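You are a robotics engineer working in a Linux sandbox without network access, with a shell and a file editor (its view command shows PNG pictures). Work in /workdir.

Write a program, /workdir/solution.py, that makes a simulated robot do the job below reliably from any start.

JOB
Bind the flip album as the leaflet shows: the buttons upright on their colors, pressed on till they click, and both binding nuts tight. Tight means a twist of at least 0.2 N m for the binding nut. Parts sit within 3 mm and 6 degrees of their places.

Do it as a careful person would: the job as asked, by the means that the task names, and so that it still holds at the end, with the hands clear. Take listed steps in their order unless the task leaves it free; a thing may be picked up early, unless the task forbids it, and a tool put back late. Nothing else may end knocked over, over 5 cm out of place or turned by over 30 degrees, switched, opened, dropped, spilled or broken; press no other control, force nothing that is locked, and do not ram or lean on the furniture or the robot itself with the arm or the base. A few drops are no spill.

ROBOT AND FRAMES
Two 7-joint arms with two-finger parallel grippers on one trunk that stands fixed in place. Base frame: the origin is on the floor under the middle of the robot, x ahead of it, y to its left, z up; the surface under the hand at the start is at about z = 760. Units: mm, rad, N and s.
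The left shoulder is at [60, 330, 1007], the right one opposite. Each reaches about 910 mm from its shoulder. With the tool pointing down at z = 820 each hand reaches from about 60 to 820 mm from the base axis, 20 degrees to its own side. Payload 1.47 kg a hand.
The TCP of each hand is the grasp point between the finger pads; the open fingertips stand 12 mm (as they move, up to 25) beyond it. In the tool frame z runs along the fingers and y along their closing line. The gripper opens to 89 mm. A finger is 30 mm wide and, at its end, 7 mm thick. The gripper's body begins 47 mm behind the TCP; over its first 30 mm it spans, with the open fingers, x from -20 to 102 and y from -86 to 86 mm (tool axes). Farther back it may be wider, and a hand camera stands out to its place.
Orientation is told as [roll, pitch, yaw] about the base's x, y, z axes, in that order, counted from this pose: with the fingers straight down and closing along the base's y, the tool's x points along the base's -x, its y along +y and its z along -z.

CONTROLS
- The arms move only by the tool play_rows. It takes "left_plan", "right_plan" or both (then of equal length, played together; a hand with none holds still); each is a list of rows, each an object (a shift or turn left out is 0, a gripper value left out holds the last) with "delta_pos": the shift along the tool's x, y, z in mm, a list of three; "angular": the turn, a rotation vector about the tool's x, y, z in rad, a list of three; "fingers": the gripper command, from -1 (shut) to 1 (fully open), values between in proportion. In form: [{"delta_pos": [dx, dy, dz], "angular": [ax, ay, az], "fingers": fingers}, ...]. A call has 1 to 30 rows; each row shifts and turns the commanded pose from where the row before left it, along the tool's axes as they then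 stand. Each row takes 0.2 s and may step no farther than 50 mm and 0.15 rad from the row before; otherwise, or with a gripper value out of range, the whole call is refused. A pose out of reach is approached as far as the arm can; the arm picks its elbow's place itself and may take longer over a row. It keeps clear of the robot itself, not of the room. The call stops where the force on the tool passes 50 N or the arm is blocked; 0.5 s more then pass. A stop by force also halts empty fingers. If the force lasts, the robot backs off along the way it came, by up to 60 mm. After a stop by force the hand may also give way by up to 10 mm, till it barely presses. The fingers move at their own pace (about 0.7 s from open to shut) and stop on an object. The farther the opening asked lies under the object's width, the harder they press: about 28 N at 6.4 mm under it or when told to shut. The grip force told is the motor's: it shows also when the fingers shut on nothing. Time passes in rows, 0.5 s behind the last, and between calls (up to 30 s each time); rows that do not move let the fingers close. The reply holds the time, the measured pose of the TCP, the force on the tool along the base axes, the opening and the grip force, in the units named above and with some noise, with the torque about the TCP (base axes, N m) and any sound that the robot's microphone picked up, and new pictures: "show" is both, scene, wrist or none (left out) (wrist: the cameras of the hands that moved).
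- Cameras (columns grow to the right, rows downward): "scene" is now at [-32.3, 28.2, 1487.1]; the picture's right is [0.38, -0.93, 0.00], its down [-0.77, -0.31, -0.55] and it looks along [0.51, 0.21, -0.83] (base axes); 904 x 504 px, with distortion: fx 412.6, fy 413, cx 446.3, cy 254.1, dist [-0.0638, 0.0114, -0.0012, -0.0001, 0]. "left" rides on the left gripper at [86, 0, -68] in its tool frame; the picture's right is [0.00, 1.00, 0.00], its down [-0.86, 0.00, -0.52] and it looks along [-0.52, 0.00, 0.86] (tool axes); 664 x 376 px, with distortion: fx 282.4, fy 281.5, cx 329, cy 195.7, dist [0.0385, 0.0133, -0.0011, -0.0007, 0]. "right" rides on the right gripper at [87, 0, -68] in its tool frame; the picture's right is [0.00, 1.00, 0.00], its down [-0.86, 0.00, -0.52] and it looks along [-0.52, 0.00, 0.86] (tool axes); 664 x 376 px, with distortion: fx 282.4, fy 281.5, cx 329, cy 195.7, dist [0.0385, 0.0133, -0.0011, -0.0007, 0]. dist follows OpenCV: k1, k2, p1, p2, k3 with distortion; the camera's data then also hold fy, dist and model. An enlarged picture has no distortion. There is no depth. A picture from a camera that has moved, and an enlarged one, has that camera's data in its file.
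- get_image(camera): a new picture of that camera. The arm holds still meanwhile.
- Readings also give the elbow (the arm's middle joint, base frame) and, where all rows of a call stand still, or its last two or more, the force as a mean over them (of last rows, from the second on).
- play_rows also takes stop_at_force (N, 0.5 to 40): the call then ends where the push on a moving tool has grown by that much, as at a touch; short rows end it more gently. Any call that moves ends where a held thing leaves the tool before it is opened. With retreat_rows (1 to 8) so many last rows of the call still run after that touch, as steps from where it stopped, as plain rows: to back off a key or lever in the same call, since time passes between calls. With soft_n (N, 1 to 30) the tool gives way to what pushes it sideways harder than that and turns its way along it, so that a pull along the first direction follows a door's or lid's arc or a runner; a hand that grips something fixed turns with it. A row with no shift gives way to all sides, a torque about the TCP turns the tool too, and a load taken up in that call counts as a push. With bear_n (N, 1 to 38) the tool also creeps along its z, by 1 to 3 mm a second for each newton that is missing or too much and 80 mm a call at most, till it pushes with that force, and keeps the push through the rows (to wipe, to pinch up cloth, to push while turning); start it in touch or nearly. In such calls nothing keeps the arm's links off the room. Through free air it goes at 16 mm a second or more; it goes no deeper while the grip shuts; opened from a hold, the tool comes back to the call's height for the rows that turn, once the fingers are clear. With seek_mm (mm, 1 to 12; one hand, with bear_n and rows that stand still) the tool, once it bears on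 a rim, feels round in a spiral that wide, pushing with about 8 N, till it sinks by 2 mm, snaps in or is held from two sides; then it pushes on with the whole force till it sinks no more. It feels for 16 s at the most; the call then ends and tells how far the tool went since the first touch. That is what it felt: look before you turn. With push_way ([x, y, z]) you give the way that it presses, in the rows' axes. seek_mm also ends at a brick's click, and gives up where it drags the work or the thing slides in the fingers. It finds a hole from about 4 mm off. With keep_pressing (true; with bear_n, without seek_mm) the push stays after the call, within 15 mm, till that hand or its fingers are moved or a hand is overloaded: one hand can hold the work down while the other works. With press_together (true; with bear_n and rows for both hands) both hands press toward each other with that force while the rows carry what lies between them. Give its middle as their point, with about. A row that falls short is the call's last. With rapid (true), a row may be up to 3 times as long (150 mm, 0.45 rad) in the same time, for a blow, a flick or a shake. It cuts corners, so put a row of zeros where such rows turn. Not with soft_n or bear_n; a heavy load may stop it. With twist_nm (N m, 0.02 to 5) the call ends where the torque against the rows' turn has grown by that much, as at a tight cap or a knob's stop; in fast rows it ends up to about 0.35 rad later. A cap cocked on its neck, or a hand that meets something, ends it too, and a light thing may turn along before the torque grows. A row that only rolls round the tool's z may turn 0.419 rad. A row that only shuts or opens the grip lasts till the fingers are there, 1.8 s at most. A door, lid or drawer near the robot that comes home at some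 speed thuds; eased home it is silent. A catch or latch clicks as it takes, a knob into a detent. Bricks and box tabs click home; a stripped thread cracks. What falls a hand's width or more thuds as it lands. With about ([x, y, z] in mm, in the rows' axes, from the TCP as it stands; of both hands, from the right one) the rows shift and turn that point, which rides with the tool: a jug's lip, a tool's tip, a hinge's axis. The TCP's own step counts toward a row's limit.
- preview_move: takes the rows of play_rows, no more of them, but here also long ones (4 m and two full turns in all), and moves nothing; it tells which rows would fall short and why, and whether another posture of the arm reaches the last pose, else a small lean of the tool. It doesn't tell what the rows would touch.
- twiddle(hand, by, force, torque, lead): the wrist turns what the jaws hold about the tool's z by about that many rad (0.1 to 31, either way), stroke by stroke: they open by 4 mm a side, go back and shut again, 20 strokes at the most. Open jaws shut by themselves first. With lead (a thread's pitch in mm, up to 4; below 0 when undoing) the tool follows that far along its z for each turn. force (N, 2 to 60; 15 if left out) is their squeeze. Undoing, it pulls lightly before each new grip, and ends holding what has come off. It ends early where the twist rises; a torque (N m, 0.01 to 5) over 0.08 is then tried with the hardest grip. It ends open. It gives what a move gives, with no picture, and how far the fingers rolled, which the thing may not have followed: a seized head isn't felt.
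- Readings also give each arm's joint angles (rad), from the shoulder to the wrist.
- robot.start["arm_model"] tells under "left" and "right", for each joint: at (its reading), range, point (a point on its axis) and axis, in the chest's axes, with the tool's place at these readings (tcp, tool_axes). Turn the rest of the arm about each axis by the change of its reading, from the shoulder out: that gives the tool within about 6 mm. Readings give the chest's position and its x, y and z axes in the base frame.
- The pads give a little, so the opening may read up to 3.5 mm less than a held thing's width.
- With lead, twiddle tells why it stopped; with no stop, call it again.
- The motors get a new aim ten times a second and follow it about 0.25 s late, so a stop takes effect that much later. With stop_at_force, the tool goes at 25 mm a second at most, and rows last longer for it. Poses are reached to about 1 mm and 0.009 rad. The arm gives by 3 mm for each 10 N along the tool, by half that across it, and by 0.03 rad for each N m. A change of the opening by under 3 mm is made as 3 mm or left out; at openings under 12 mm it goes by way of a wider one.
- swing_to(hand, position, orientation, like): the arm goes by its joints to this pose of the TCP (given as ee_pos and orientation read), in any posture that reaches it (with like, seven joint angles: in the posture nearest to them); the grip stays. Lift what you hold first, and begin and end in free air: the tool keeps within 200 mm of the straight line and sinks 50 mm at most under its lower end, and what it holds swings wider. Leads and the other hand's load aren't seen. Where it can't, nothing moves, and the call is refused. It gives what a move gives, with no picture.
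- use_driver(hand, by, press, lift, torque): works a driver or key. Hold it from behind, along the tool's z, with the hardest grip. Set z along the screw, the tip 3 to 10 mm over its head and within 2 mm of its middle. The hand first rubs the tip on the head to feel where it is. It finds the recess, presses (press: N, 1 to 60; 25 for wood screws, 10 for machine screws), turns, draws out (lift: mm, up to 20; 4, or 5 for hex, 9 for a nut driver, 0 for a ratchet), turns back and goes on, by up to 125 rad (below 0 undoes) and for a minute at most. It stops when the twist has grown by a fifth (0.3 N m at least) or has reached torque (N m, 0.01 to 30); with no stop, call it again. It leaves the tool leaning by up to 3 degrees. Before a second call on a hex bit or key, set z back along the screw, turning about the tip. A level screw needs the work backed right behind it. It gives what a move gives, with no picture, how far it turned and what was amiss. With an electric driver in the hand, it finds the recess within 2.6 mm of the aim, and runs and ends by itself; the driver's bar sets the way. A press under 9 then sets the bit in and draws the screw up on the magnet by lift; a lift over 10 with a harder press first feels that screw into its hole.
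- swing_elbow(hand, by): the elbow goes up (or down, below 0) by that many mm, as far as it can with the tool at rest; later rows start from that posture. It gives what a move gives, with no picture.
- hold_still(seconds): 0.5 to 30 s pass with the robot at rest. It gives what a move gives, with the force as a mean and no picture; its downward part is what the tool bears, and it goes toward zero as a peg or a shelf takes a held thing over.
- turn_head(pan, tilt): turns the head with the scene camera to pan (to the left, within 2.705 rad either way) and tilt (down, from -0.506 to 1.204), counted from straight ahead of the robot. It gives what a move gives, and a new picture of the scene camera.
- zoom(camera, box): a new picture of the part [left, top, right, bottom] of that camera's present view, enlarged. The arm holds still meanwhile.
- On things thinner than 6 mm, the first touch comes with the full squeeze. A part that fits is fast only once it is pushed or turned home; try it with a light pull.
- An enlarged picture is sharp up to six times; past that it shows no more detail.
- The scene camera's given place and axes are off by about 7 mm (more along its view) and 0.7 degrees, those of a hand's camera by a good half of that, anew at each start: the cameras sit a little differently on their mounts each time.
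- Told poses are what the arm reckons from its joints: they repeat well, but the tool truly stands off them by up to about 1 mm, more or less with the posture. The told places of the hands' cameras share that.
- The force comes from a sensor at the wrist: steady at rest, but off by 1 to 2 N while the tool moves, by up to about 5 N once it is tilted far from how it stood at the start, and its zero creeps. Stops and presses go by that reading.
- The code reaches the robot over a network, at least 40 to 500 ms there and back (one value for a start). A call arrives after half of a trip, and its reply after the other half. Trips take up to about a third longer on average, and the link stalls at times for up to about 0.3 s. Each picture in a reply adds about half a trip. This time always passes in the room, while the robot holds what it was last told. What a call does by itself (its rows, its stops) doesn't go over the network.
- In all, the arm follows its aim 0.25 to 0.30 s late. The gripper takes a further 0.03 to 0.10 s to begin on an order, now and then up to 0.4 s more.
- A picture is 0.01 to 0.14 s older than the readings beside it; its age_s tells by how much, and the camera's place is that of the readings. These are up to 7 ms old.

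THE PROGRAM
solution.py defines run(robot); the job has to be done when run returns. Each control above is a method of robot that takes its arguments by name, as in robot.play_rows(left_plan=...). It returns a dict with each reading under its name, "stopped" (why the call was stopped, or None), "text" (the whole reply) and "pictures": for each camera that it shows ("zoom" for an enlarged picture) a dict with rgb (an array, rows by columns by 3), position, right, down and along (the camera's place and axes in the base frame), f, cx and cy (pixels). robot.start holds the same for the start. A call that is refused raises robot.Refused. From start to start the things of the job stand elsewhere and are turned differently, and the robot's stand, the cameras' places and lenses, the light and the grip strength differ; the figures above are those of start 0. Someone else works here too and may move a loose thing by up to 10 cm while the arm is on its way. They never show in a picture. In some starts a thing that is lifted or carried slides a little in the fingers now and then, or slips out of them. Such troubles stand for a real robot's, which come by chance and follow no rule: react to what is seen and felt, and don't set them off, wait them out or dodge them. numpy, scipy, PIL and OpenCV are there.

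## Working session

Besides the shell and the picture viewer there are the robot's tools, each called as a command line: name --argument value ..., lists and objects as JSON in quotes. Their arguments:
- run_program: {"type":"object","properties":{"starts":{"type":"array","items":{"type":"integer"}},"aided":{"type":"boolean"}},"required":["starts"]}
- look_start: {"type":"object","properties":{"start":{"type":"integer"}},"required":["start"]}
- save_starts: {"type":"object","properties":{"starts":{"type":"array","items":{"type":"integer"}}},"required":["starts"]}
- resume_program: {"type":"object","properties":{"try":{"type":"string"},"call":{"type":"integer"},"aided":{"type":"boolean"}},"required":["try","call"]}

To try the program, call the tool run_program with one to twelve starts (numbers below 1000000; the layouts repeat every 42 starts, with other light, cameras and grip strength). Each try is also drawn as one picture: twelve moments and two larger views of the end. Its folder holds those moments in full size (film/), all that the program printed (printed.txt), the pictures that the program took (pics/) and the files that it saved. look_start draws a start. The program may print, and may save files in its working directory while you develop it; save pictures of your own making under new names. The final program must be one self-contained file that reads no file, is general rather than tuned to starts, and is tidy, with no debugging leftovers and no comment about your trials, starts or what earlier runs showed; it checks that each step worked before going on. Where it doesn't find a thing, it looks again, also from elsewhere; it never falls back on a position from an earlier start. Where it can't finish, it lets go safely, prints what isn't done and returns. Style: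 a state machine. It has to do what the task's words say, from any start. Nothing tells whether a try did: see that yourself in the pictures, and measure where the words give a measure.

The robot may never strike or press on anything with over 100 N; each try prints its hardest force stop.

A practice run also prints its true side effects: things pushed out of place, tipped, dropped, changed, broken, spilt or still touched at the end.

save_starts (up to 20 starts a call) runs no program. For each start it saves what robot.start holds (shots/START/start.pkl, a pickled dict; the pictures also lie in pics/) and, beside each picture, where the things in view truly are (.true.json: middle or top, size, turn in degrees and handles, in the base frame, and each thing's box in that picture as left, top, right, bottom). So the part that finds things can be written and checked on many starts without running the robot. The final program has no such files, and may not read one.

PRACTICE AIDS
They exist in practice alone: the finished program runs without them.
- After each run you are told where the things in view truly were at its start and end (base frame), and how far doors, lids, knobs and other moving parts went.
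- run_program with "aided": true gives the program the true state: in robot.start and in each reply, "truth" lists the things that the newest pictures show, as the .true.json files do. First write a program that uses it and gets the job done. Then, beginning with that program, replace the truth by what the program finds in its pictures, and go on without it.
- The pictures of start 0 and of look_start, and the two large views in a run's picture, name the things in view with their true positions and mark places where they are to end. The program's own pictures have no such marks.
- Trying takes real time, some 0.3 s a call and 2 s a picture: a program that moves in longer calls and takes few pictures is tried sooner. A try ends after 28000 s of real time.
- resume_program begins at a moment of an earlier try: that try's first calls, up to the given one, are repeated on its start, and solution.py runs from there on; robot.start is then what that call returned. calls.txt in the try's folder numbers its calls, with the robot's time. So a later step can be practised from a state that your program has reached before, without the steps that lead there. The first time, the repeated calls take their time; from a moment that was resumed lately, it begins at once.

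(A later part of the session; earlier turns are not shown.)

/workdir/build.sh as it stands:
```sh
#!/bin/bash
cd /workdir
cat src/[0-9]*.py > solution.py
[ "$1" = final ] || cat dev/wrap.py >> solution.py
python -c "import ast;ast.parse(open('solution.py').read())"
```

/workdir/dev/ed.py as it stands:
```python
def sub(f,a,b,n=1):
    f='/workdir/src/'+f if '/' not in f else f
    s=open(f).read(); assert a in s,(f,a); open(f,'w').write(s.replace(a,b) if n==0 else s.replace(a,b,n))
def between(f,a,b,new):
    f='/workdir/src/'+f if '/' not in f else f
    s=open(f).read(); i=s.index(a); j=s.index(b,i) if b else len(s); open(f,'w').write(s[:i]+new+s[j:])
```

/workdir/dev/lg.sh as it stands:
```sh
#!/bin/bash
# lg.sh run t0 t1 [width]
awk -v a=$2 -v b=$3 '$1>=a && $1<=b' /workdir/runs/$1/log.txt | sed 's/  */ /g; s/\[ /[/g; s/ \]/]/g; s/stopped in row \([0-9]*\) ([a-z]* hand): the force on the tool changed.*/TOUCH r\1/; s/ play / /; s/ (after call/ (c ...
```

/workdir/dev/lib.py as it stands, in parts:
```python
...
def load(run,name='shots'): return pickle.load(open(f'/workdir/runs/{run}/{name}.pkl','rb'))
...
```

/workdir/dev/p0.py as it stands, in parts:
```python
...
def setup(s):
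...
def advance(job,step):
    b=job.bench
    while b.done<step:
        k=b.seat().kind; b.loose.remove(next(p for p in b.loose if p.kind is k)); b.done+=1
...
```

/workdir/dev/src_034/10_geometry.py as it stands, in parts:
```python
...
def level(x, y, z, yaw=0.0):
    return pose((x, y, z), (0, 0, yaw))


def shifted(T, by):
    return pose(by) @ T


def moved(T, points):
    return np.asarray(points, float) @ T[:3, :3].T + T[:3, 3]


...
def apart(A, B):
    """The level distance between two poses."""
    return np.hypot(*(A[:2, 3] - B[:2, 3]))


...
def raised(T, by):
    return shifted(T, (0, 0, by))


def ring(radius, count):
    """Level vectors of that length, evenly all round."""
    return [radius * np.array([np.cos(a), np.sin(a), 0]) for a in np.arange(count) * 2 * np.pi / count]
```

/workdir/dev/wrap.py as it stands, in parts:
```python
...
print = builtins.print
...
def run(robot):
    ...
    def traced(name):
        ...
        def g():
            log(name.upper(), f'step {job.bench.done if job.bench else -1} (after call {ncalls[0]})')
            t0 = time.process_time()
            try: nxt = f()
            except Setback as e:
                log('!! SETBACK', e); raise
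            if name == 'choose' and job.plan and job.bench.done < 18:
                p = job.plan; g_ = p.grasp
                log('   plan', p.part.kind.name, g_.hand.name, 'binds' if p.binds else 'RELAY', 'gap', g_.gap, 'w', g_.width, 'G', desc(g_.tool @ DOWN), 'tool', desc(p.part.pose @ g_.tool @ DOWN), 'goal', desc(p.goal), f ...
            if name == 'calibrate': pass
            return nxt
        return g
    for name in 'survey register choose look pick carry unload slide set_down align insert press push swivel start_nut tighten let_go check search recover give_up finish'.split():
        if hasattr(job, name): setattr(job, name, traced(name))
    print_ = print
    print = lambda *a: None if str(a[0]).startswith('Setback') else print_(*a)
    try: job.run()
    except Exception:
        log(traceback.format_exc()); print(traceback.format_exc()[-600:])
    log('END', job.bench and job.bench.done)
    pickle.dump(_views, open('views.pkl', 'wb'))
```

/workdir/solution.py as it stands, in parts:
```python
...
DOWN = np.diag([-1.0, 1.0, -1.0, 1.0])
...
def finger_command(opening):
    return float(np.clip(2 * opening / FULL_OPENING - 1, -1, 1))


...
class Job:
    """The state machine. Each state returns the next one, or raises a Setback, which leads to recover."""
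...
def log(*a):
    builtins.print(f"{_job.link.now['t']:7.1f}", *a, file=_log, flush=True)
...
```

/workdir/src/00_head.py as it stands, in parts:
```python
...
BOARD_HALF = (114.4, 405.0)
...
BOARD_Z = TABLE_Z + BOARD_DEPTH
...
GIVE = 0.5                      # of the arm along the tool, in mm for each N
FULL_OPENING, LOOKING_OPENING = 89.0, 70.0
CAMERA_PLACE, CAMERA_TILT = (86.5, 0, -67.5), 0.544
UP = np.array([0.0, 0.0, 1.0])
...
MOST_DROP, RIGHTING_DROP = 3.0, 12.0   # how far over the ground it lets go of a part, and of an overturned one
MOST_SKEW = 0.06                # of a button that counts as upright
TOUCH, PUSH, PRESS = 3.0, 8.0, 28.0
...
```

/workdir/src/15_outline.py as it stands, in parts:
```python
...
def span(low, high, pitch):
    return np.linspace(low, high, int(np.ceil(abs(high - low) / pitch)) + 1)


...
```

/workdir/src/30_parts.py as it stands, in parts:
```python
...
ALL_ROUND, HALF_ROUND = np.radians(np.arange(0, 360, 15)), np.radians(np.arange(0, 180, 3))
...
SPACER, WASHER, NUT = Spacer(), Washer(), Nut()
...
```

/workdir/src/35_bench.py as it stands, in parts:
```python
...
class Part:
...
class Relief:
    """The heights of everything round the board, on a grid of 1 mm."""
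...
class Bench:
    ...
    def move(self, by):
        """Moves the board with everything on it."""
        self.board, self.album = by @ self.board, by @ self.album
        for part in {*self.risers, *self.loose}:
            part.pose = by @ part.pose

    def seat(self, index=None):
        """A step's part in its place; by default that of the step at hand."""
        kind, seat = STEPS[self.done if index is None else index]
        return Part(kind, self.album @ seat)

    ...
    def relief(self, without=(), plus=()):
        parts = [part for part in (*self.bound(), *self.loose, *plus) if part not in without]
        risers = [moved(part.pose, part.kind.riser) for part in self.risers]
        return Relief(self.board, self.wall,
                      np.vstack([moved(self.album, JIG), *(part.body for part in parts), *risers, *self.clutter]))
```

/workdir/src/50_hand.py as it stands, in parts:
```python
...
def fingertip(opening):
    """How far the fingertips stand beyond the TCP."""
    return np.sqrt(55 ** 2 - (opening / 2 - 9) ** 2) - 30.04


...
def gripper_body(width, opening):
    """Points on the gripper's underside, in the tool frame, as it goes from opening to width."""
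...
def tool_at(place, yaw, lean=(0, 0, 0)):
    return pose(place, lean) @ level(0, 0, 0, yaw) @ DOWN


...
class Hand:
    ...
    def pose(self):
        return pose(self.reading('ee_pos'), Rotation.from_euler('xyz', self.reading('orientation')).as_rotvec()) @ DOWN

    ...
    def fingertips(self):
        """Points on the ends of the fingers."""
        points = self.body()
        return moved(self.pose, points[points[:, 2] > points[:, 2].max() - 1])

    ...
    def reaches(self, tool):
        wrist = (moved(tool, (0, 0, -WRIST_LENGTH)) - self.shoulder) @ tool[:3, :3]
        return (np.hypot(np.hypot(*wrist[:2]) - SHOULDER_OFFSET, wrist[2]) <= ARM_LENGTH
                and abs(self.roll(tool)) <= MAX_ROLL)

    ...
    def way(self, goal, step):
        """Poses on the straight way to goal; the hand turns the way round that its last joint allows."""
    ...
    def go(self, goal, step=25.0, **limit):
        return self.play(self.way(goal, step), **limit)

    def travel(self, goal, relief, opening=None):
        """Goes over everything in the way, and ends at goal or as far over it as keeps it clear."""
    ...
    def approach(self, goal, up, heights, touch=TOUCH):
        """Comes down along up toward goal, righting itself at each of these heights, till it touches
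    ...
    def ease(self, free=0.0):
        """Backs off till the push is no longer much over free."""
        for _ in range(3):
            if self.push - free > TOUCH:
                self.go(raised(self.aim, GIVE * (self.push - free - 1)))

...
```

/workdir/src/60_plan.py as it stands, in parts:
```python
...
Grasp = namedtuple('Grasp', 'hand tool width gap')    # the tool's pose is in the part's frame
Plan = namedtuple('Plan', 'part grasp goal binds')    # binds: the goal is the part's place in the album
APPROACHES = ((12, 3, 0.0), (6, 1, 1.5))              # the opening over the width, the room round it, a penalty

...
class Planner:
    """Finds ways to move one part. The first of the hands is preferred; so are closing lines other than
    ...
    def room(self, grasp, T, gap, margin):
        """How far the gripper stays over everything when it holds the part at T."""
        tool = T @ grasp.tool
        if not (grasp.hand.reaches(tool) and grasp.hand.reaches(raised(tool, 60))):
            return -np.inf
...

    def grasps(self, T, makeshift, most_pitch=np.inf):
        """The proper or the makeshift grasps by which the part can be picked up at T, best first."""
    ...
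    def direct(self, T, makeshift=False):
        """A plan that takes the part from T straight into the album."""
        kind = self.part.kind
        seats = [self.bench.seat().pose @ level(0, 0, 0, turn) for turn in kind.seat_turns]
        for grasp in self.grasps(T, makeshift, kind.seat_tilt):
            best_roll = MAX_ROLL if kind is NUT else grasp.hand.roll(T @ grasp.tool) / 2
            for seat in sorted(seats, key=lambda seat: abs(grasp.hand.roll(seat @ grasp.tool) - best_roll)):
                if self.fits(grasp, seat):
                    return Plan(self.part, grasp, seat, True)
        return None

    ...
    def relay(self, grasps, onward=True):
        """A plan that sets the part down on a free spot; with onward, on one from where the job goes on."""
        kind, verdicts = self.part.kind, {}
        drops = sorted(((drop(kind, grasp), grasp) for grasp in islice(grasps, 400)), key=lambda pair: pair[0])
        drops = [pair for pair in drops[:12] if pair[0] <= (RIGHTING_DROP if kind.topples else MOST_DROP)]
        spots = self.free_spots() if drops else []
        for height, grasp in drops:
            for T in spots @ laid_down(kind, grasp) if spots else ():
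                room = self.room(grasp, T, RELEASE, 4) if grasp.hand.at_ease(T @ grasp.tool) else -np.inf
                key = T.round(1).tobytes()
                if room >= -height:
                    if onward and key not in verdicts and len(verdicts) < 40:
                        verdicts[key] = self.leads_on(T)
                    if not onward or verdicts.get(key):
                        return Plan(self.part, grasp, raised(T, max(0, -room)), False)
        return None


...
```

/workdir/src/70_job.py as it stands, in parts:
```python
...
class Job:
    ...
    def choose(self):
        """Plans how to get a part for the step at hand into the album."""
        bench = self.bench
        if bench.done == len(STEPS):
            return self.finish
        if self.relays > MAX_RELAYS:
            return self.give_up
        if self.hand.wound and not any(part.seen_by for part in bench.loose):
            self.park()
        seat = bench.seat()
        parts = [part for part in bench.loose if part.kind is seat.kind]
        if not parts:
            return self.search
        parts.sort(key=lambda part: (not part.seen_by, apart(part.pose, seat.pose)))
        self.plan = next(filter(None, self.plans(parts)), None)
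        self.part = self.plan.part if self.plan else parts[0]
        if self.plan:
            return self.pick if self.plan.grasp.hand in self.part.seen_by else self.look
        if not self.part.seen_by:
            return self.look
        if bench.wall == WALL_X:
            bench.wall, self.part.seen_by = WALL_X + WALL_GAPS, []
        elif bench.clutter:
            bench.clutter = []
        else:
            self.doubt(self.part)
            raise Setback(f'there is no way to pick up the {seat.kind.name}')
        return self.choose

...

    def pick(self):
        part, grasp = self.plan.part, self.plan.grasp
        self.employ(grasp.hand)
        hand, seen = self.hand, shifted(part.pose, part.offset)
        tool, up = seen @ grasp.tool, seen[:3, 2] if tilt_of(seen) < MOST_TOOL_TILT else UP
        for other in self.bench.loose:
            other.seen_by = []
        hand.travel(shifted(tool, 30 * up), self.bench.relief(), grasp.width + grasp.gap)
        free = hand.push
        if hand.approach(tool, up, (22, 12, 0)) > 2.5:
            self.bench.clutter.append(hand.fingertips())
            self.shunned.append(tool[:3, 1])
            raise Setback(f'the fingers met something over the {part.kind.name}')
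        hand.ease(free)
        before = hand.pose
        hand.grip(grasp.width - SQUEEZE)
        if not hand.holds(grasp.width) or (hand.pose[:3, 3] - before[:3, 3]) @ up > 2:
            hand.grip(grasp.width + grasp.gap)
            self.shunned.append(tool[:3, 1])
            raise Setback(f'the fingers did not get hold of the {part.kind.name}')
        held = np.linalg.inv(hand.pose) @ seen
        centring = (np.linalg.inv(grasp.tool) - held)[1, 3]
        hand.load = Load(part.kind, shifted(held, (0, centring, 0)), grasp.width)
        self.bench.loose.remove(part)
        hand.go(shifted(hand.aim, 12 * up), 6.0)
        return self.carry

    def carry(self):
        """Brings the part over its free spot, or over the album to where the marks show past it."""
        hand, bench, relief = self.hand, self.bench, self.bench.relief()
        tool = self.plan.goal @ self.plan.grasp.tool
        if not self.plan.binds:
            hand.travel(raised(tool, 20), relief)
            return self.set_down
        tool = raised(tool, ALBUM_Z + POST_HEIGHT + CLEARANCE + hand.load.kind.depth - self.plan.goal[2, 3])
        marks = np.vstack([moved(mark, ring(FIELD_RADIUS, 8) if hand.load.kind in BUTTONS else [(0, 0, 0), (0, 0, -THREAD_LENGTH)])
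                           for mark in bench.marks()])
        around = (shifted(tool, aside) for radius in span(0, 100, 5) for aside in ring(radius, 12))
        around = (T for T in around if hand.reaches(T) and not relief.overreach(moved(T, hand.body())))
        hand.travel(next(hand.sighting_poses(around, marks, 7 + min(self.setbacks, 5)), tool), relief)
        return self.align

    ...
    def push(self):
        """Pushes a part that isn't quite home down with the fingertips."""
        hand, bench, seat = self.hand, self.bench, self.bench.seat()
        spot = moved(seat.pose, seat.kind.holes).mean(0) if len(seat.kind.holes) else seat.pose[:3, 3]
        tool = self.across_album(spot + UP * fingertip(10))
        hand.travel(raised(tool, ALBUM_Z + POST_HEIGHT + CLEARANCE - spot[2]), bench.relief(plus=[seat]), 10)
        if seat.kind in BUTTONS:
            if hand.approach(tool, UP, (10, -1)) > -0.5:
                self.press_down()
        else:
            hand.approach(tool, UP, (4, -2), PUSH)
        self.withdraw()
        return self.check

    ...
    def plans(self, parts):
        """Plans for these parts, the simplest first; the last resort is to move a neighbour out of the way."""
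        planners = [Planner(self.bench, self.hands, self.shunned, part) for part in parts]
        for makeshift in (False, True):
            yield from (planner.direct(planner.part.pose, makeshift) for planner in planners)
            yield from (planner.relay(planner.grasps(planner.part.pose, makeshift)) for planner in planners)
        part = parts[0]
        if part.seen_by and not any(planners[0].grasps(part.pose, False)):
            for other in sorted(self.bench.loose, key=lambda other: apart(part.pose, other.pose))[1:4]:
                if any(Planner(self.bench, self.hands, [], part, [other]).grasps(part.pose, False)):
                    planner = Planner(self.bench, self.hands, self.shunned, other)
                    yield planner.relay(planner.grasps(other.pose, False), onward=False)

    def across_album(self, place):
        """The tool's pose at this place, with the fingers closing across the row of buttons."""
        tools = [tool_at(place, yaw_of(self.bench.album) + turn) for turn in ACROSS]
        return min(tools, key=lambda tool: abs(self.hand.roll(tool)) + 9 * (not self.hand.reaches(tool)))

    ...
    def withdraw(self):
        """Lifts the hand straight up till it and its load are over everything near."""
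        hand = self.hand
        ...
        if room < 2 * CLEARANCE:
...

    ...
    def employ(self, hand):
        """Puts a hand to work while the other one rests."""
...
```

```bash
cd /workdir; sed -i 's/^MOST_SKEW = 0.06 /MOST_SKEW = 0.04 /' src/00_head.py; dev/lg.sh 038_start7 55 90 230; dev/lg.sh 038_start7 405 600 230 | grep -v ' c[0-9]* '
```

```text
 55.9 c28 r 24 [574.1 -320.5 892.] [0. -0. 1.54] F [0. 0.1 0.5] w 69.7 0.1 q [0.4 0.2 -0.4 2. 0.1 0.9 1.5] 
 55.9 measure#5 spacer 0.91 shift [3.28 -0.69 1.27] tilt 1 [576.89 -340.98 782.27] yaw -0.1 lean [-0.5 -1.1] | err [1.95 -1.01 1.27] true yaw -90.0 tilt 0
 55.9 CHOOSE step 0 (c 29)
 55.9 plan spacer right binds gap 12 w 14 G [0. 0. 19.32] yaw 90.0 lean [0. 0.] tool [576.96 -340.51 800.32] yaw 89.9 lean [0. 0.] goal [594.66 -20.06 786.8] yaw -0.2 lean [0. 0.] cpu 0.1
 55.9 PICK step 0 (c 29)
 58.2 c30 r 4 [577.5 -341.1 832.1] [0. -0. 1.56] F [0.4 -0.5 0.2] w 25.5 0.0 
 60.5 c31 r 8 3.0 [577.4 -341.3 824.4] [0. -0. 1.56] F [-0.2 -0.2 0.3] w 25.5 0.0 
 62.7 c32 r 8 3.0 [576.9 -341. 813.9] [0. -0. 1.56] F [-0.3 -0.2 -0.1] w 25.5 0.1 
 65.0 c33 r 8 3.0 [577.3 -340.8 801.4] [0. -0. 1.57] F [-0.3 -0.2 0.2] w 25.5 0.0 
 66.0 c34 r 1 [577.4 -340.8 801.5] [0. -0. 1.57] F [-0.2 -0.2 0.2] w 14.0 18.1 
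 67.3 c35 r 3 [576.9 -340.7 814.1] [0. -0. 1.57] F [-0.5 -0.4 0.2] w 14.0 18.4 
 67.3 CARRY step 0 (c 35)
 71.2 c36 r 15 [628.9 -0.9 869.6] [-0. -0. 1.57] F [0. -0.2 0.] w 7.6 0.1 q [0.7 0.8 -0.3 1.3 0.2 1.2 2.] stopped in row 15 (right hand): the held thing left the tool; the commanded pose is now the measured one
 71.2 !! SETBACK the spacer slipped out of the fingers
 71.2 RECOVER step 0 (c 36)
 71.2 SEARCH step 0 (c 36)
 76.9 c37 r 24 [628.8 -20.8 956.8] [0. -0. -1.57] F [-0.2 -0.3 0.2] w 69.7 0.1 q [0.3 0.7 0.3 1.2 -0.2 1.3 -1.] 
 76.9 sightings#6 1 of 1 missing []
 76.9 spacer 0.86 [51.67 5.2 7.08] yaw -0.5 lean [0.6 -0.] tilt 1
 76.9 CHOOSE step 0 (c 38)
 76.9 plan spacer right binds gap 12 w 14 G [0. 0. 19.32] yaw 90.0 lean [0. 0.] tool [617.73 -340.5 800.32] yaw 88.7 lean [0. 0.] goal [594.66 -20.06 786.8] yaw -0.2 lean [0. 0.] cpu 0.1
 76.9 LOOK step 0 (c 38)
 83.4 c39 r 24 [617.7 -320.4 892.7] [-0. -0. 1.55] F [-0.1 -0.1 0.2] w 69.7 0.1 q [0.3 0.4 -0.3 1.8 0.1 1. 1.5] 
 83.4 measure#7 spacer 0.91 shift [3. -0.42 1.48] tilt 1 [620.67 -340.9 782.48] yaw -0.2 lean [-0.3 -1.1] | err [1.73 -0.91 1.48] true yaw -90.0 tilt 0
 83.4 CHOOSE step 0 (c 40)
 83.4 plan spacer right binds gap 12 w 14 G [0. 0. 19.32] yaw 90.0 lean [0. 0.] tool [620.76 -340.34 800.32] yaw 89.8 lean [0. 0.] goal [594.66 -20.06 786.8] yaw -0.2 lean [0. 0.] cpu 0.1
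 83.4 PICK step 0 (c 40)
 85.9 c41 r 4 [620.3 -341.6 832.2] [-0. -0. 1.57] F [-0.1 0. 0.2] w 26.3 0.1 
 88.2 c42 r 8 3.0 [620.8 -341.5 824.8] [-0. 0. 1.57] F [0.1 -0.4 0.3] w 26.3 0.1 
 406.6 SLIDE step 7 (c 242)
 411.2 LET_GO step 7 (c 244)
 413.5 CHECK step 7 (c 246)
 415.3 measure#46 orange page 0.91 shift [0.6 -0.25 0.69] turn [-0.1 0.03 -0.2] [575.07 -19.7 812.08] yaw -0.2 lean [-0.1 0.] | err [0.07 0.3 0.18] true yaw -90.0 tilt 0
 415.3 CHOOSE step 8 (c 248)
 415.3 LOOK step 8 (c 248)
 417.5 measure#47 spacer 0.90 shift [-1.72 0.31 -0.79] tilt 1 [624.6 -14.95 771.3] yaw -0.5 lean [-0.5 0.1] | err [-0.41 0.03 -0.7] true yaw -91.0 tilt 0
 417.5 CHOOSE step 8 (c 250)
 417.5 CHOOSE step 8 (c 250)
 417.5 LOOK step 8 (c 250)
 419.8 measure#48 spacer 0.92 shift [0.18 -0. -0.82] tilt 0 [624.77 -15.2 771.22] yaw -0.5 lean [-0.4 0.1] | err [-0.24 -0.22 -0.78] true yaw -91.0 tilt 0
 419.8 CHOOSE step 8 (c 252)
 419.8 CHOOSE step 8 (c 252)
 419.8 !! SETBACK there is no way to pick up the spacer
 419.8 RECOVER step 8 (c 252)
 419.8 SEARCH step 8 (c 252)
 426.8 sightings#49 1 of 1 missing []
 426.8 spacer 0.80 [50.23 5.3 0.94] yaw -0.6 lean [-4.7 7.3] tilt 9
 426.8 CHOOSE step 8 (c 254)
 426.8 LOOK step 8 (c 254)
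 429.8 measure#50 spacer 0.84 shift [0.15 -0.2 4.02] tilt 0 [624.67 -15.3 770.99] yaw -0.5 lean [0.4 -0.1] | err [-0.33 -0.29 -1.01] true yaw -91.0 tilt 0
 429.8 CHOOSE step 8 (c 256)
 429.8 CHOOSE step 8 (c 256)
 429.8 !! SETBACK there is no way to pick up the spacer
 429.8 RECOVER step 8 (c 256)
 429.8 SEARCH step 8 (c 256)
 436.9 sightings#51 0 of 1 missing ['spacer']
 444.8 sightings#52 0 of 1 missing ['spacer']
 459.1 sightings#56 0 of 1 missing ['spacer']
 463.0 sightings#57 0 of 1 missing ['spacer']
 466.7 sightings#58 0 of 1 missing ['spacer']
 470.6 sightings#59 0 of 1 missing ['spacer']
 474.1 sightings#60 0 of 1 missing ['spacer']
 477.9 sightings#61 0 of 1 missing ['spacer']
 481.6 sightings#62 1 of 1 missing []
 481.6 spacer 0.77 [-126.22 320.46 -2.] yaw 0.6 lean [-0.8 -0.] tilt 1
 481.6 CHOOSE step 8 (c 280)
 481.6 plan spacer left RELAY gap 12 w 14 G [-0. -21.47 29.1] yaw 90.0 lean [-17.2 0.] tool [450.5 279.18 795.1] yaw 90.4 lean [-17.2 -0.1] goal [644.66 -20.21 772.] yaw -0.2 lean [0. 0.] cpu 1.3
 481.6 LOOK step 8 (c 280)
 487.0 measure#63 spacer 0.45 shift [1.96 -1.05 -2.09] tilt 1 [452.32 299.58 763.91] yaw 0.1 lean [0.5 0.] | err [-142.68 318.61 -23.09] true yaw -90.0 tilt 0
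 490.8 measure#64 spacer 0.68 shift [4.42 10.73 11.58] tilt 1 [454.76 311.41 777.57] yaw 0.2 lean [-0.6 -0.3] | err [-140.23 330.38 -9.43] true yaw -90.0 tilt 0
 490.8 !! SETBACK the spacer is not where it was seen
 490.8 RECOVER step 8 (c 284)
 490.8 SEARCH step 8 (c 284)
 494.7 sightings#65 0 of 1 missing ['spacer']
 501.3 sightings#66 1 of 1 missing []
 501.3 spacer 0.77 [-27.36 -3.07 32.95] yaw -3.2 lean [-3. 6.8] tilt 7
 501.3 CHOOSE step 8 (c 293)
 501.3 LOOK step 8 (c 293)
 512.9 measure#70 spacer 0.59 shift [7.39 -5.46 5.5] tilt 7 [554.69 -28.58 804.45] yaw -0.1 lean [-0.2 7.2] | err [-40.68 -8.59 2.48] true yaw -90.0 tilt 0
 520.9 measure#71 spacer 0.60 shift [5.07 -1.2 3.6] tilt 10 [552.35 -23.96 802.53] yaw -2.6 lean [-7.2 6.7] | err [-43. -4.33 0.58] true yaw -90.0 tilt 0
 520.9 !! SETBACK the spacer is not where it was seen
 520.9 RECOVER step 8 (c 298)
 520.9 SEARCH step 8 (c 298)
 523.5 sightings#72 0 of 1 missing ['spacer']
 532.5 sightings#73 0 of 1 missing ['spacer']
 546.4 sightings#77 0 of 1 missing ['spacer']
 550.4 sightings#78 0 of 1 missing ['spacer']
 554.1 sightings#79 0 of 1 missing ['spacer']
 557.8 sightings#80 0 of 1 missing ['spacer']
 561.1 sightings#81 0 of 1 missing ['spacer']
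 564.7 sightings#82 0 of 1 missing ['spacer']
 568.2 sightings#83 0 of 1 missing ['spacer']
 568.2 !! SETBACK the spacer is nowhere to be seen
 568.2 RECOVER step 8 (c 322)
 568.2 CHOOSE step 8 (c 322)
 568.2 SEARCH step 8 (c 322)
 574.7 sightings#84 0 of 1 missing ['spacer']
 588.7 sightings#88 0 of 1 missing ['spacer']
 592.4 sightings#89 1 of 1 missing []
 592.4 spacer 0.76 [-115.47 -294.62 31.66] yaw -0.4 lean [2.1 -0.5] tilt 2
 592.4 CHOOSE step 8 (c 334)
 592.4 plan spacer right binds gap 12 w 14 G [0. 0. 19.32] yaw 90.0 lean [0. 0.] tool [458.3 -314.27 816.98] yaw 89.4 lean [0. 0.] goal [594.47 -19.45 817.39] yaw 0.0 lean [0. 0.] cpu 0.0
 592.4 LOOK step 8 (c 334)
```

View /workdir/runs/038_start7/film.png

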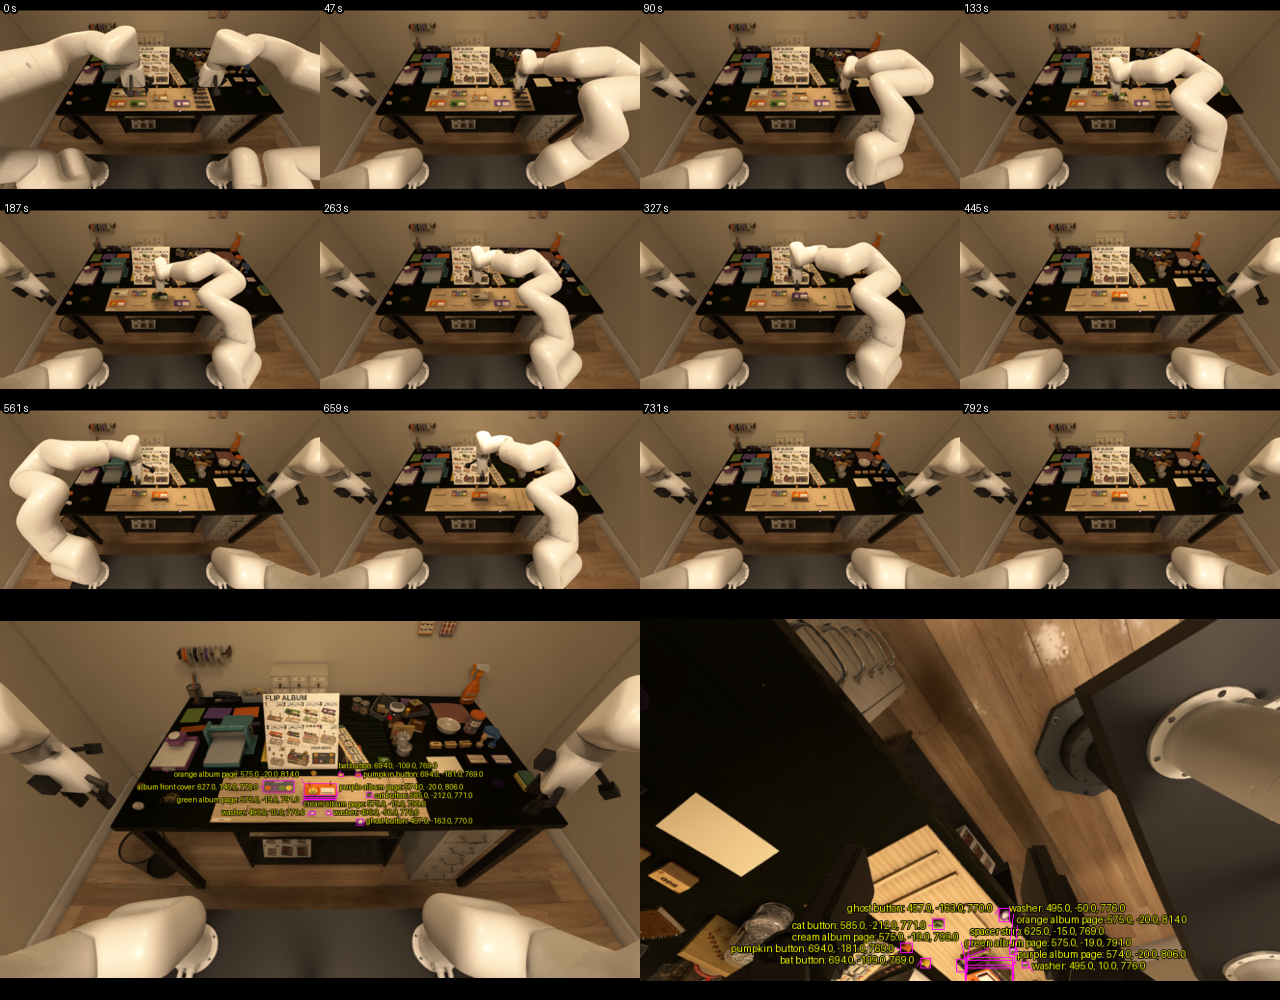

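```bash
cd /workdir; for f in runs/0[2-3]*_start*/log.txt; do grep -B1 -A6 'slipped out' $f | grep -E 'left the tool|slipped|^ +[0-9.]+        [a-z]' | sed -E 's/ +/ /g; s/q \[.*\] *stopped/stopped/; s/\(.* hand\).*//' | cut -c1-150 | sed "s|^|$(dirname $f | sed s/runs.//) |"; done
```

```text
024_start0  479.8 !! SETBACK the ghost button slipped out of the fingers
024_start0  480.4 c322 play l 4 [607.2 78.5 803.4] [0. 0. 0.18] F [ 0.5 -0.2 0.6] w 14.8 0.1 stopped in row 1 
024_start0  480.4 !! SETBACK stopped in row 1 
026_start13  613.1 c354 play r 7 [634.2 -35.3 817.1] [ 0. -0. 2.1] F [0.1 0. 0.7] w 15.1 0.0 stopped in row 7 
026_start13  613.1 !! SETBACK the ghost button slipped out of the fingers
026_start13  618.0 ghost button 0.98 [ 8.93 -162.8 11.33] yaw 44.3 lean [-0.3 -0.9]
028_start7  101.3 c63 play r 5 [531.9 5.7 860.6] [0. 0. 1.57] F [-0.2 0. 0.3] w 50.7 0.1 stopped in row 1 
028_start7  101.3 !! SETBACK the green page slipped out of the fingers
028_start7  301.8 c181 play r 10 [527.6 -94.1 838.5] [0. 0. 1.57] F [ 0.1 -0.2 0.6] w 50.7 0.1 stopped in row 6 
028_start7  301.8 !! SETBACK the purple page slipped out of the fingers
028_start7  308.1 purple page 0.81 [ -69.82 -108.39 9.74] yaw -11.2 lean [ -2.9 -13.2]
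028_start7  722.4 c416 play r 2 [ 705.8 -105.6 804. ] [-0.14 -0.06 -0.23] F [-0.4 -0.4 0.1] w 14.8 0.1 stopped in row 2 
028_start7  722.4 !! SETBACK the bat button slipped out of the fingers
028_start7  727.0 bat button 0.98 [122.22 -85.72 3.14] yaw -18.6 lean [-0.1 26.5]
033_start13  846.3 c479 play l 30 [713.2 154.3 828.5] [-0.01 0. 0.86] F [ 0.3 -0.3 0.6] w 18.0 0.1 q [-2.5 -1. 2.5] Tz 0.01 stopped in row 6 
033_start13  846.3 !! SETBACK the nut slipped out of the fingers
033_start13  1126.0 c582 play l 30 [653.7 53.5 859.3] [-0. 0. 2.65] F [ 0.4 -0.5 0.6] w 17.3 0.0 q [-2.2 -1. 2.2] Tz 0.01 stopped in row 21 
033_start13  1126.0 !! SETBACK the nut slipped out of the fingers
034_start18  192.3 c117 play l 14 [518.9 268.9 844.8] [-0.01 -0. 1.58] F [ 0.2 0.2 -0.2] w 50.4 0.0 stopped in row 10 
034_start18  192.3 !! SETBACK the cream page slipped out of the fingers
034_start18  197.8 cream page 0.82 [ 12.05 172.04 10.59] yaw -5.1 lean [ 0.1 -13.9]
038_start13  786.2 c450 play l 9 [568.8 79.1 858.8] [-0. 0.08 2.24] F [ 0.4 -0.5 0.7] w 14.8 0.1 stopped in row 4 
038_start13  786.2 !! SETBACK the cat button slipped out of the fingers
038_start13  791.8 cat button 0.88 [-70.65 -67.58 8.86] yaw 10.2 lean [-0.1 0.8] tilt 1
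038_start13  1114.8 c660 play l 30 [715.9 153.2 825.1] [-0. -0. 0.65] F [ 0.3 -0.5 0.4] w 18.0 0.0 q [ 0.2 0.9 0.2 1.1 -0.2 1.1 -2.1] Tz 0.01 stopped in row 4 
038_start13  1114.8 !! SETBACK the nut slipped out of the fingers
038_start18  1028.1 c612 play l 30 [625.7 185.4 825.6] [0. 0. 0.79] F [0.4 0.1 0. ] w 17.3 0.0 q [-0.1 0.6 0.5 1.7 -0.3 0.9 -1.9] Tz -0.02 stopped in row 5 
038_start18  1028.1 !! SETBACK the nut slipped out of the fingers
038_start43  430.7 c221 play l 17 [454.1 16.3 841.4] [0. 0. 1.57] F [-0.5 0. -0.5] w 6.8 0.1 stopped in row 9 
038_start43  430.7 !! SETBACK the spacer slipped out of the fingers
038_start43  436.5 spacer 0.93 [ -24.26 -208.48 6.03] yaw -0.3 lean [ 0.1 -0. ] tilt 0
038_start43  1491.3 c685 play l 30 [514. 37.3 836.7] [0. 0. 1.71] F [ 0.6 -0.6 1.5] w 17.6 0.1 q [ 0.5 0.4 0.1 1.9 -0.1 0.8 -0.8] Tz -0.02 stopped in row 15 
038_start43  1491.3 !! SETBACK the nut slipped out of the fingers
038_start43  1497.0 nut 0.67 [ 40.33 -147.58 20.07] yaw 5.6 lean [-0.9 -0.1] tilt 1
038_start7  71.2 c36 play r 15 [628.9 -0.9 869.6] [-0. -0. 1.57] F [ 0. -0.2 0. ] w 7.6 0.1 stopped in row 15 
038_start7  71.2 !! SETBACK the spacer slipped out of the fingers
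038_start7  76.9 spacer 0.86 [51.67 5.2 7.08] yaw -0.5 lean [ 0.6 -0. ] tilt 1
```

```bash
cd /workdir; PYTHONPATH=dev python - <<'E'
from ed import *
sub('60_plan.py',"""Plan = namedtuple('Plan', 'part grasp goal binds')    # binds: the goal is the part's place in the album
""","""Plan = namedtuple('Plan', 'part grasp goal way')      # the way is 'bind', 'relay' or 'drag'
""")
sub('60_plan.py',"Plan(self.part, grasp, seat, True)","Plan(self.part, grasp, seat, 'bind')")
sub('60_plan.py',"""raised(T, max(0, -room)), False)
        return None
""","""raised(T, max(0, -room)), 'relay')
        return None

    def drag(self):
        \"\"\"A plan that drags the part, with the fingertips on its top, to a spot where it can be picked up.\"\"\"
        T, body, tips = self.part.pose, self.part.body[::5], gripper_body(TIP_OPENING, TIP_OPENING)
        surface = Relief(self.bench.board, np.inf, self.part.body)
        tools = [tool_at(self.part.middle + aside, turn)
                 for aside, turn in product(ring(0, 1) + ring(6, 8) + ring(12, 8), ALL_ROUND)]
        tools = [raised(tool, -surface.room(moved(tool, tips))) for tool in tools]
        tools = [tool for tool in tools if self.relief.room(moved(tool, tips), 1) > 1]
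        for distance, direction in product(span(20, 120, 10), ring(1, 16) if tools else ()):
            shifts = span(4, distance, 4)[:, None, None] * direction
            goal, rooms = shifted(T, distance * direction), self.relief.room(body + shifts)
            on_board = np.all(np.abs(moved(np.linalg.inv(self.bench.board), goal[:3, 3])[:2]) < np.array(BOARD_HALF) - 5)
            if on_board and rooms.min() > -2.5 and any(self.grasps(raised(goal, -rooms[-1]), False)):
                for tool, hand in product(tools, self.hands):
                    if (hand.reaches(tool) and hand.reaches(shifted(tool, distance * direction + 60 * UP))
                            and self.relief.room(moved(tool, tips) + shifts, 1).min() > 1):
                        return Plan(self.part, Grasp(hand, np.linalg.inv(T) @ tool, TIP_OPENING, 0), goal, 'drag')
        return None
""")
sub('00_head.py',"FULL_OPENING, LOOKING_OPENING = 89.0, 70.0","FULL_OPENING, LOOKING_OPENING, TIP_OPENING = 89.0, 70.0, 10.0")
sub('70_job.py',"fingertip(10))","fingertip(TIP_OPENING))")
sub('70_job.py',"bench.relief(plus=[seat]), 10)","bench.relief(plus=[seat]), TIP_OPENING)")
sub('70_job.py',"if not self.plan.binds:","if self.plan.way == 'relay':")
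sub('70_job.py',"""        if self.plan:
            return self.pick if self.plan.grasp.hand in self.part.seen_by else self.look
        if not self.part.seen_by:
""","""        if self.plan and self.plan.grasp.hand in self.part.seen_by:
            return self.drag if self.plan.way == 'drag' else self.pick
        if self.plan or not self.part.seen_by:
""")
sub('70_job.py',"""        parts.sort(key=lambda part: (not part.seen_by""","""        parts = [part for part in parts if part not in bench.risers] or parts
        parts.sort(key=lambda part: (not part.seen_by""")
sub('70_job.py',"""    def pick(self):
""","""    def drag(self):
        \"\"\"Drags a part into the open with a light touch of the fingertips.\"\"\"
        part, grasp, goal, _ = self.plan
        self.employ(grasp.hand)
        hand, tool = self.hand, part.pose @ grasp.tool
        hand.travel(raised(tool, 20), self.bench.relief(), grasp.width)
        free = hand.push
        if hand.approach(tool, UP, (8, -4)) < 4:
            hand.ease(free + 1)
            hand.go(shifted(hand.aim, goal[:3, 3] - part.pose[:3, 3]), 4.0, stop_at_force=PUSH)
        part.pose, part.seen_by = goal, []
        self.relays, self.shunned = self.relays + 1, []
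        self.withdraw()
        return self.choose

    def pick(self):
""")
between('70_job.py','''        """Plans for these parts, the simplest first;''','''    def across_album''','''        """Plans for these parts, the simplest first; the last resorts are to move a neighbour out of the
        way, and to drag the part, which comes first once several grasps have failed."""
        planners = [Planner(self.bench, self.hands, self.shunned, part) for part in parts]
        part = parts[0]
        if len(self.shunned) > 2:
            yield planners[0].drag()
        for makeshift in (False, True):
            yield from (planner.direct(planner.part.pose, makeshift) for planner in planners)
            yield from (planner.relay(planner.grasps(planner.part.pose, makeshift)) for planner in planners)
        if part.seen_by and not any(planners[0].grasps(part.pose, False)):
            for other in sorted(self.bench.loose, key=lambda other: apart(part.pose, other.pose))[1:4]:
                if any(Planner(self.bench, self.hands, [], part, [other]).grasps(part.pose, False)):
                    planner = Planner(self.bench, self.hands, self.shunned, other)
                    yield planner.relay(planner.grasps(other.pose, False), onward=False)
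        if part.seen_by:
            yield planners[0].drag()

''')
sub('/workdir/dev/wrap.py',"'binds' if p.binds else 'RELAY'","p.way.upper()")
sub('/workdir/dev/wrap.py',"look pick carry","look drag pick carry")
E
sed -i "s/plan\.binds/plan.way=='bind'/" dev/p2.py dev/p4.py dev/exp_flip.py
./build.sh; cat > dev/p5.py <<'E'
from p0 import *
rng=np.random.default_rng(int(sys.argv[1]))
for it in range(int(sys.argv[2])):
    job=setup(0); b=job.bench
    dx,dy=rng.choice([-50,0,50,100,150]),rng.choice([-200,-100,-50,0,50])
    b.move(level(dx,dy,0))
    advance(job,rng.integers(18)); k=b.seat().kind
    b.loose.remove(next(p for p in b.loose if p.kind is k))
    for tries in range(300):
        T=level(rng.uniform(-100,100),rng.uniform(-160,160),k.depth,rng.uniform(-np.pi,np.pi) if k.round else rng.normal(0,0.1))
        part=Part(k,b.board@T); r=b.relief()
        if r.room(part.body)>-0.5 and (r.room(part.body,10)<-0.5 or not k.round and k is not SPACER): break
    else: continue
    out=f'{k.name[:5]} step {b.done} {dx} {dy} {T[:2,3].round()}:'
    for n in range(7):
        b.loose.append(part); part.seen_by=list(job.hands)
        t0=time.time(); plan=next(filter(None,job.plans([part])),None); dt=time.time()-t0
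        b.loose.remove(part)
        if plan is None: out+=f' NONE({dt:.0f}s)'; break
        if plan.part is not part: out+=' OTHER'; break
        g=plan.grasp; h=moved(plan.goal,k.body)[:,2].min()-BOARD_Z
        out+=f' {plan.way} {g.hand.name[0]}[w{g.width:.0f} tip{moved(g.tool,(0,0,fingertip(g.width)))[2]:.1f} {(np.linalg.inv(b.board)@plan.goal)[:2,3].round()} {dt:.0f}s]'
        if plan.way=='bind': break
        part=Part(k,raised(plan.goal,-h))
    print(out,flush=True)
E
cd dev; export OMP_NUM_THREADS=1; (timeout 400 python p5.py 1 30 > /tmp/a.txt 2>&1 &  timeout 400 python p5.py 2 30 > /tmp/b.txt 2>&1; wait); cat /tmp/a.txt /tmp/b.txt | sort
```

```text
bat b step 13 0 -200 [-78. 118.]: bind l[w22 tip-8.0 [-13. -42.] 0s]
bat b step 13 50 -50 [ 50. -70.]: relay l[w22 tip-8.0 [ 70. -15.] 2s] bind l[w22 tip-8.0 [-13. -42.] 0s]
cat b step 12 -50 50 [-23. 115.]: relay l[w22 tip-8.0 [70.  0.] 2s] bind l[w22 tip-8.0 [-13. -14.] 0s]
cat b step 12 150 -100 [  7. -88.]: bind l[w22 tip-4.4 [-13. -14.] 0s]
cat b step 12 150 -100 [57. 35.]: relay l[w22 tip-5.6 [80.  0.] 1s] bind l[w22 tip-6.5 [-13. -14.] 0s]
cream step 3 -50 50 [  66. -103.]: bind l[w21 tip0.5 [0. 0.] 0s]
cream step 3 -50 50 [ 93. -31.]: bind l[w21 tip1.5 [0. 0.] 0s]
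cream step 3 150 -100 [ 74. -73.]: bind r[w21 tip0.5 [0. 0.] 0s]
cream step 3 150 50 [ 78. -56.]: bind l[w21 tip0.5 [0. 0.] 0s]
cream step 3 50 0 [ 78. -82.]: bind l[w21 tip0.5 [0. 0.] 0s]
ghost step 11 -50 0 [-78. 103.]: bind l[w22 tip-4.4 [-13.  14.] 0s]
ghost step 11 0 -50 [ -80. -148.]: relay l[w22 tip-8.0 [ 70. -15.] 2s] bind l[w22 tip-4.4 [-13.  14.] 0s]
green step 1 -50 -200 [ 77. -59.]: bind l[w21 tip0.5 [0. 0.] 0s]
green step 1 0 -100 [ 97. -35.]: bind l[w21 tip0.5 [0. 0.] 0s]
green step 1 150 -100 [ 71. -22.]: drag l[w10 tip6.0 [85. -7.] 1s] bind l[w21 tip1.5 [0. 0.] 0s]
green step 1 150 -100 [ 72. -20.]: drag l[w10 tip6.0 [87. -6.] 1s] bind l[w21 tip1.5 [0. 0.] 0s]
green step 1 50 0 [  70. -104.]: bind l[w21 tip0.5 [0. 0.] 0s]
nut step 16 -50 -200 [-94.  98.]: bind l[w25 tip-8.5 [20. 40.] 0s]
nut step 16 100 -100 [-91. 103.]: bind l[w25 tip-8.5 [20. 40.] 0s]
nut step 16 50 -100 [-47.  75.]: bind l[w25 tip-8.5 [20. 40.] 0s]
nut step 16 50 -50 [ 29. 143.]: bind l[w25 tip-8.5 [20. 40.] 0s]
nut step 16 50 50 [-71. -14.]: bind l[w25 tip-8.5 [20. 40.] 0s]
nut step 17 -50 -200 [ -55. -108.]: bind l[w25 tip-8.5 [ 20. -40.] 0s]
nut step 17 -50 0 [ 82. 148.]: bind l[w25 tip-8.5 [ 20. -40.] 0s]
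nut step 17 -50 50 [ 50. -18.]: bind l[w25 tip-8.5 [ 20. -40.] 0s]
nut step 17 100 0 [57. 55.]: bind l[w25 tip-8.5 [ 20. -40.] 0s]
nut step 17 150 -200 [ -45. -109.]: bind l[w25 tip-8.5 [ 20. -40.] 0s]
nut step 17 50 -100 [-91.  46.]: bind l[w25 tip-8.5 [ 20. -40.] 0s]
nut step 17 50 -200 [  8. -92.]: bind l[w25 tip-8.5 [ 20. -40.] 0s]
orang step 7 -50 0 [   3. -139.]: bind l[w21 tip0.5 [0. 0.] 0s]
orang step 7 -50 50 [ 77. -94.]: bind l[w21 tip0.5 [0. 0.] 0s]
orang step 7 150 0 [  17. -139.]: bind l[w21 tip0.5 [0. 0.] 0s]
orang step 7 50 -100 [   6. -138.]: bind l[w21 tip0.5 [0. 0.] 0s]
pumpk step 10 -50 50 [47. 29.]: bind l[w22 tip-6.0 [-13.  42.] 1s]
pumpk step 10 0 -50 [-99.  86.]: bind l[w22 tip-8.0 [-13.  42.] 0s]
pumpk step 10 50 -200 [33. 83.]: bind l[w22 tip-6.5 [-13.  42.] 1s]
purpl step 5 -50 50 [ 79. -63.]: bind l[w21 tip0.5 [0. 0.] 0s]
purpl step 5 0 50 [ 97. -30.]: drag l[w10 tip6.0 [105. -12.] 1s] bind l[w21 tip1.5 [0. 0.] 0s]
purpl step 5 50 -50 [  -8. -140.]: drag l[w10 tip6.0 [  12. -140.] 1s] bind l[w21 tip0.5 [0. 0.] 0s]
space step 0 50 -200 [-58.  23.]: relay l[w14 tip8.6 [ 80. -60.] 1s] bind l[w14 tip-5.6 [20.  0.] 0s]
space step 2 -50 0 [ 43. -72.]: bind l[w14 tip-5.6 [20.  0.] 0s]
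space step 2 100 -200 [  45. -126.]: bind r[w14 tip-5.6 [20.  0.] 0s]
space step 2 150 0 [-59.  15.]: bind l[w14 tip-5.6 [20.  0.] 0s]
space step 4 50 -50 [  67. -128.]: bind l[w14 tip-5.6 [20.  0.] 0s]
space step 4 50 50 [-74. 101.]: bind l[w14 tip-5.6 [20.  0.] 0s]
space step 6 -50 0 [85. 39.]: bind l[w14 tip-5.6 [20.  0.] 0s]
space step 6 100 -100 [89. 56.]: bind l[w14 tip-5.6 [20.  0.] 0s]
space step 6 100 50 [-60.   6.]: bind l[w14 tip-5.6 [20.  0.] 0s]
space step 6 50 50 [  90. -111.]: bind l[w14 tip-5.6 [20.  0.] 0s]
space step 8 -50 -200 [ -95. -122.]: bind l[w14 tip-5.6 [20.  0.] 0s]
space step 8 150 -50 [  1. 149.]: relay l[w14 tip4.3 [ 80. -60.] 1s] bind l[w14 tip-5.6 [20.  0.] 0s]
washe step 14 100 50 [-54. 109.]: bind l[w17 tip-3.3 [20. 40.] 1s]
washe step 14 50 50 [ 49. -45.]: bind l[w17 tip-3.3 [20. 40.] 1s]
washe step 14 50 50 [-81. 148.]: bind l[w17 tip-3.3 [20. 40.] 0s]
washe step 15 -50 -50 [ 24. 136.]: bind l[w17 tip-3.3 [ 20. -40.] 1s]
washe step 15 -50 0 [-49. -73.]: bind l[w17 tip-3.3 [ 20. -40.] 1s]
washe step 15 -50 0 [-70. 102.]: bind l[w17 tip-3.3 [ 20. -40.] 1s]
washe step 15 0 -100 [ -57. -104.]: bind l[w17 tip-3.3 [ 20. -40.] 1s]
washe step 15 100 0 [ 32. -81.]: bind l[w17 tip-3.3 [ 20. -40.] 1s]
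washe step 15 150 0 [ 83. 125.]: bind l[w17 tip-3.3 [ 20. -40.] 0s]
```

```bash
cd /workdir; PYTHONPATH=dev python - <<'E'
from ed import *
between('60_plan.py',"    ways = [(level(*hold.centre, turn)","    return [np.array(column)","""    ways = []
    for hold in kind.holds:
        for turn, pitch, depth, offset in product(hold.headings, hold.pitches, hold.depths, hold.offsets):
            on_pad = np.clip(offset, -12, 12)
            tool = pose((offset - on_pad, 0, 0), (0, pitch, 0)) @ level(on_pad, 0, depth - fingertip(hold.width))
            cost = hold.cost + 1.5 * abs(pitch - hold.pitches[0]) + 0.3 * (hold.depths[0] - depth) + abs(offset) / 16
            ways.append((level(*hold.centre, turn) @ DOWN @ tool, hold.width, cost))
""")
E
cat > dev/exp_drop.py <<'E'

# ---- experiment: drop parts on the way
_carry = Job.carry
_dropped = set()
def carry_(self):
    hand, link = self.hand, self.link
    if not hasattr(self, 'rng'): self.rng = np.random.default_rng(int(abs(link.robot.start['left_ee_pos'][0] * 1000 + link.robot.start['right_ee_pos'][1] * 77)) + DROP_SEED)
    step = self.bench.done
    if step in _dropped: return _carry(self)
    _dropped.add(step)
    if self.rng.random() > (0.9 if step == 9 else DROP_P): return _carry(self)
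    call = link.call
    def dropping(control, **k):
        rows = k.get(hand.name + '_plan')
        if rows:
            link.call = call
            n = int(self.rng.integers(len(rows)))
            rows[n]['fingers'] = finger_command(hand.load.width + 12)
            k[hand.name + '_plan'] = rows[:n + 2]
            log('DROP', hand.load.kind.name, n, 'of', len(rows))
        return call(control, **k)
    link.call = dropping
    try: return _carry(self)
    finally: link.call = call
Job.carry = carry_
DROP_P, DROP_SEED = 0.4, 0
E
./build.sh; cat dev/exp_drop.py >> solution.py
```

```text
(no output)
```

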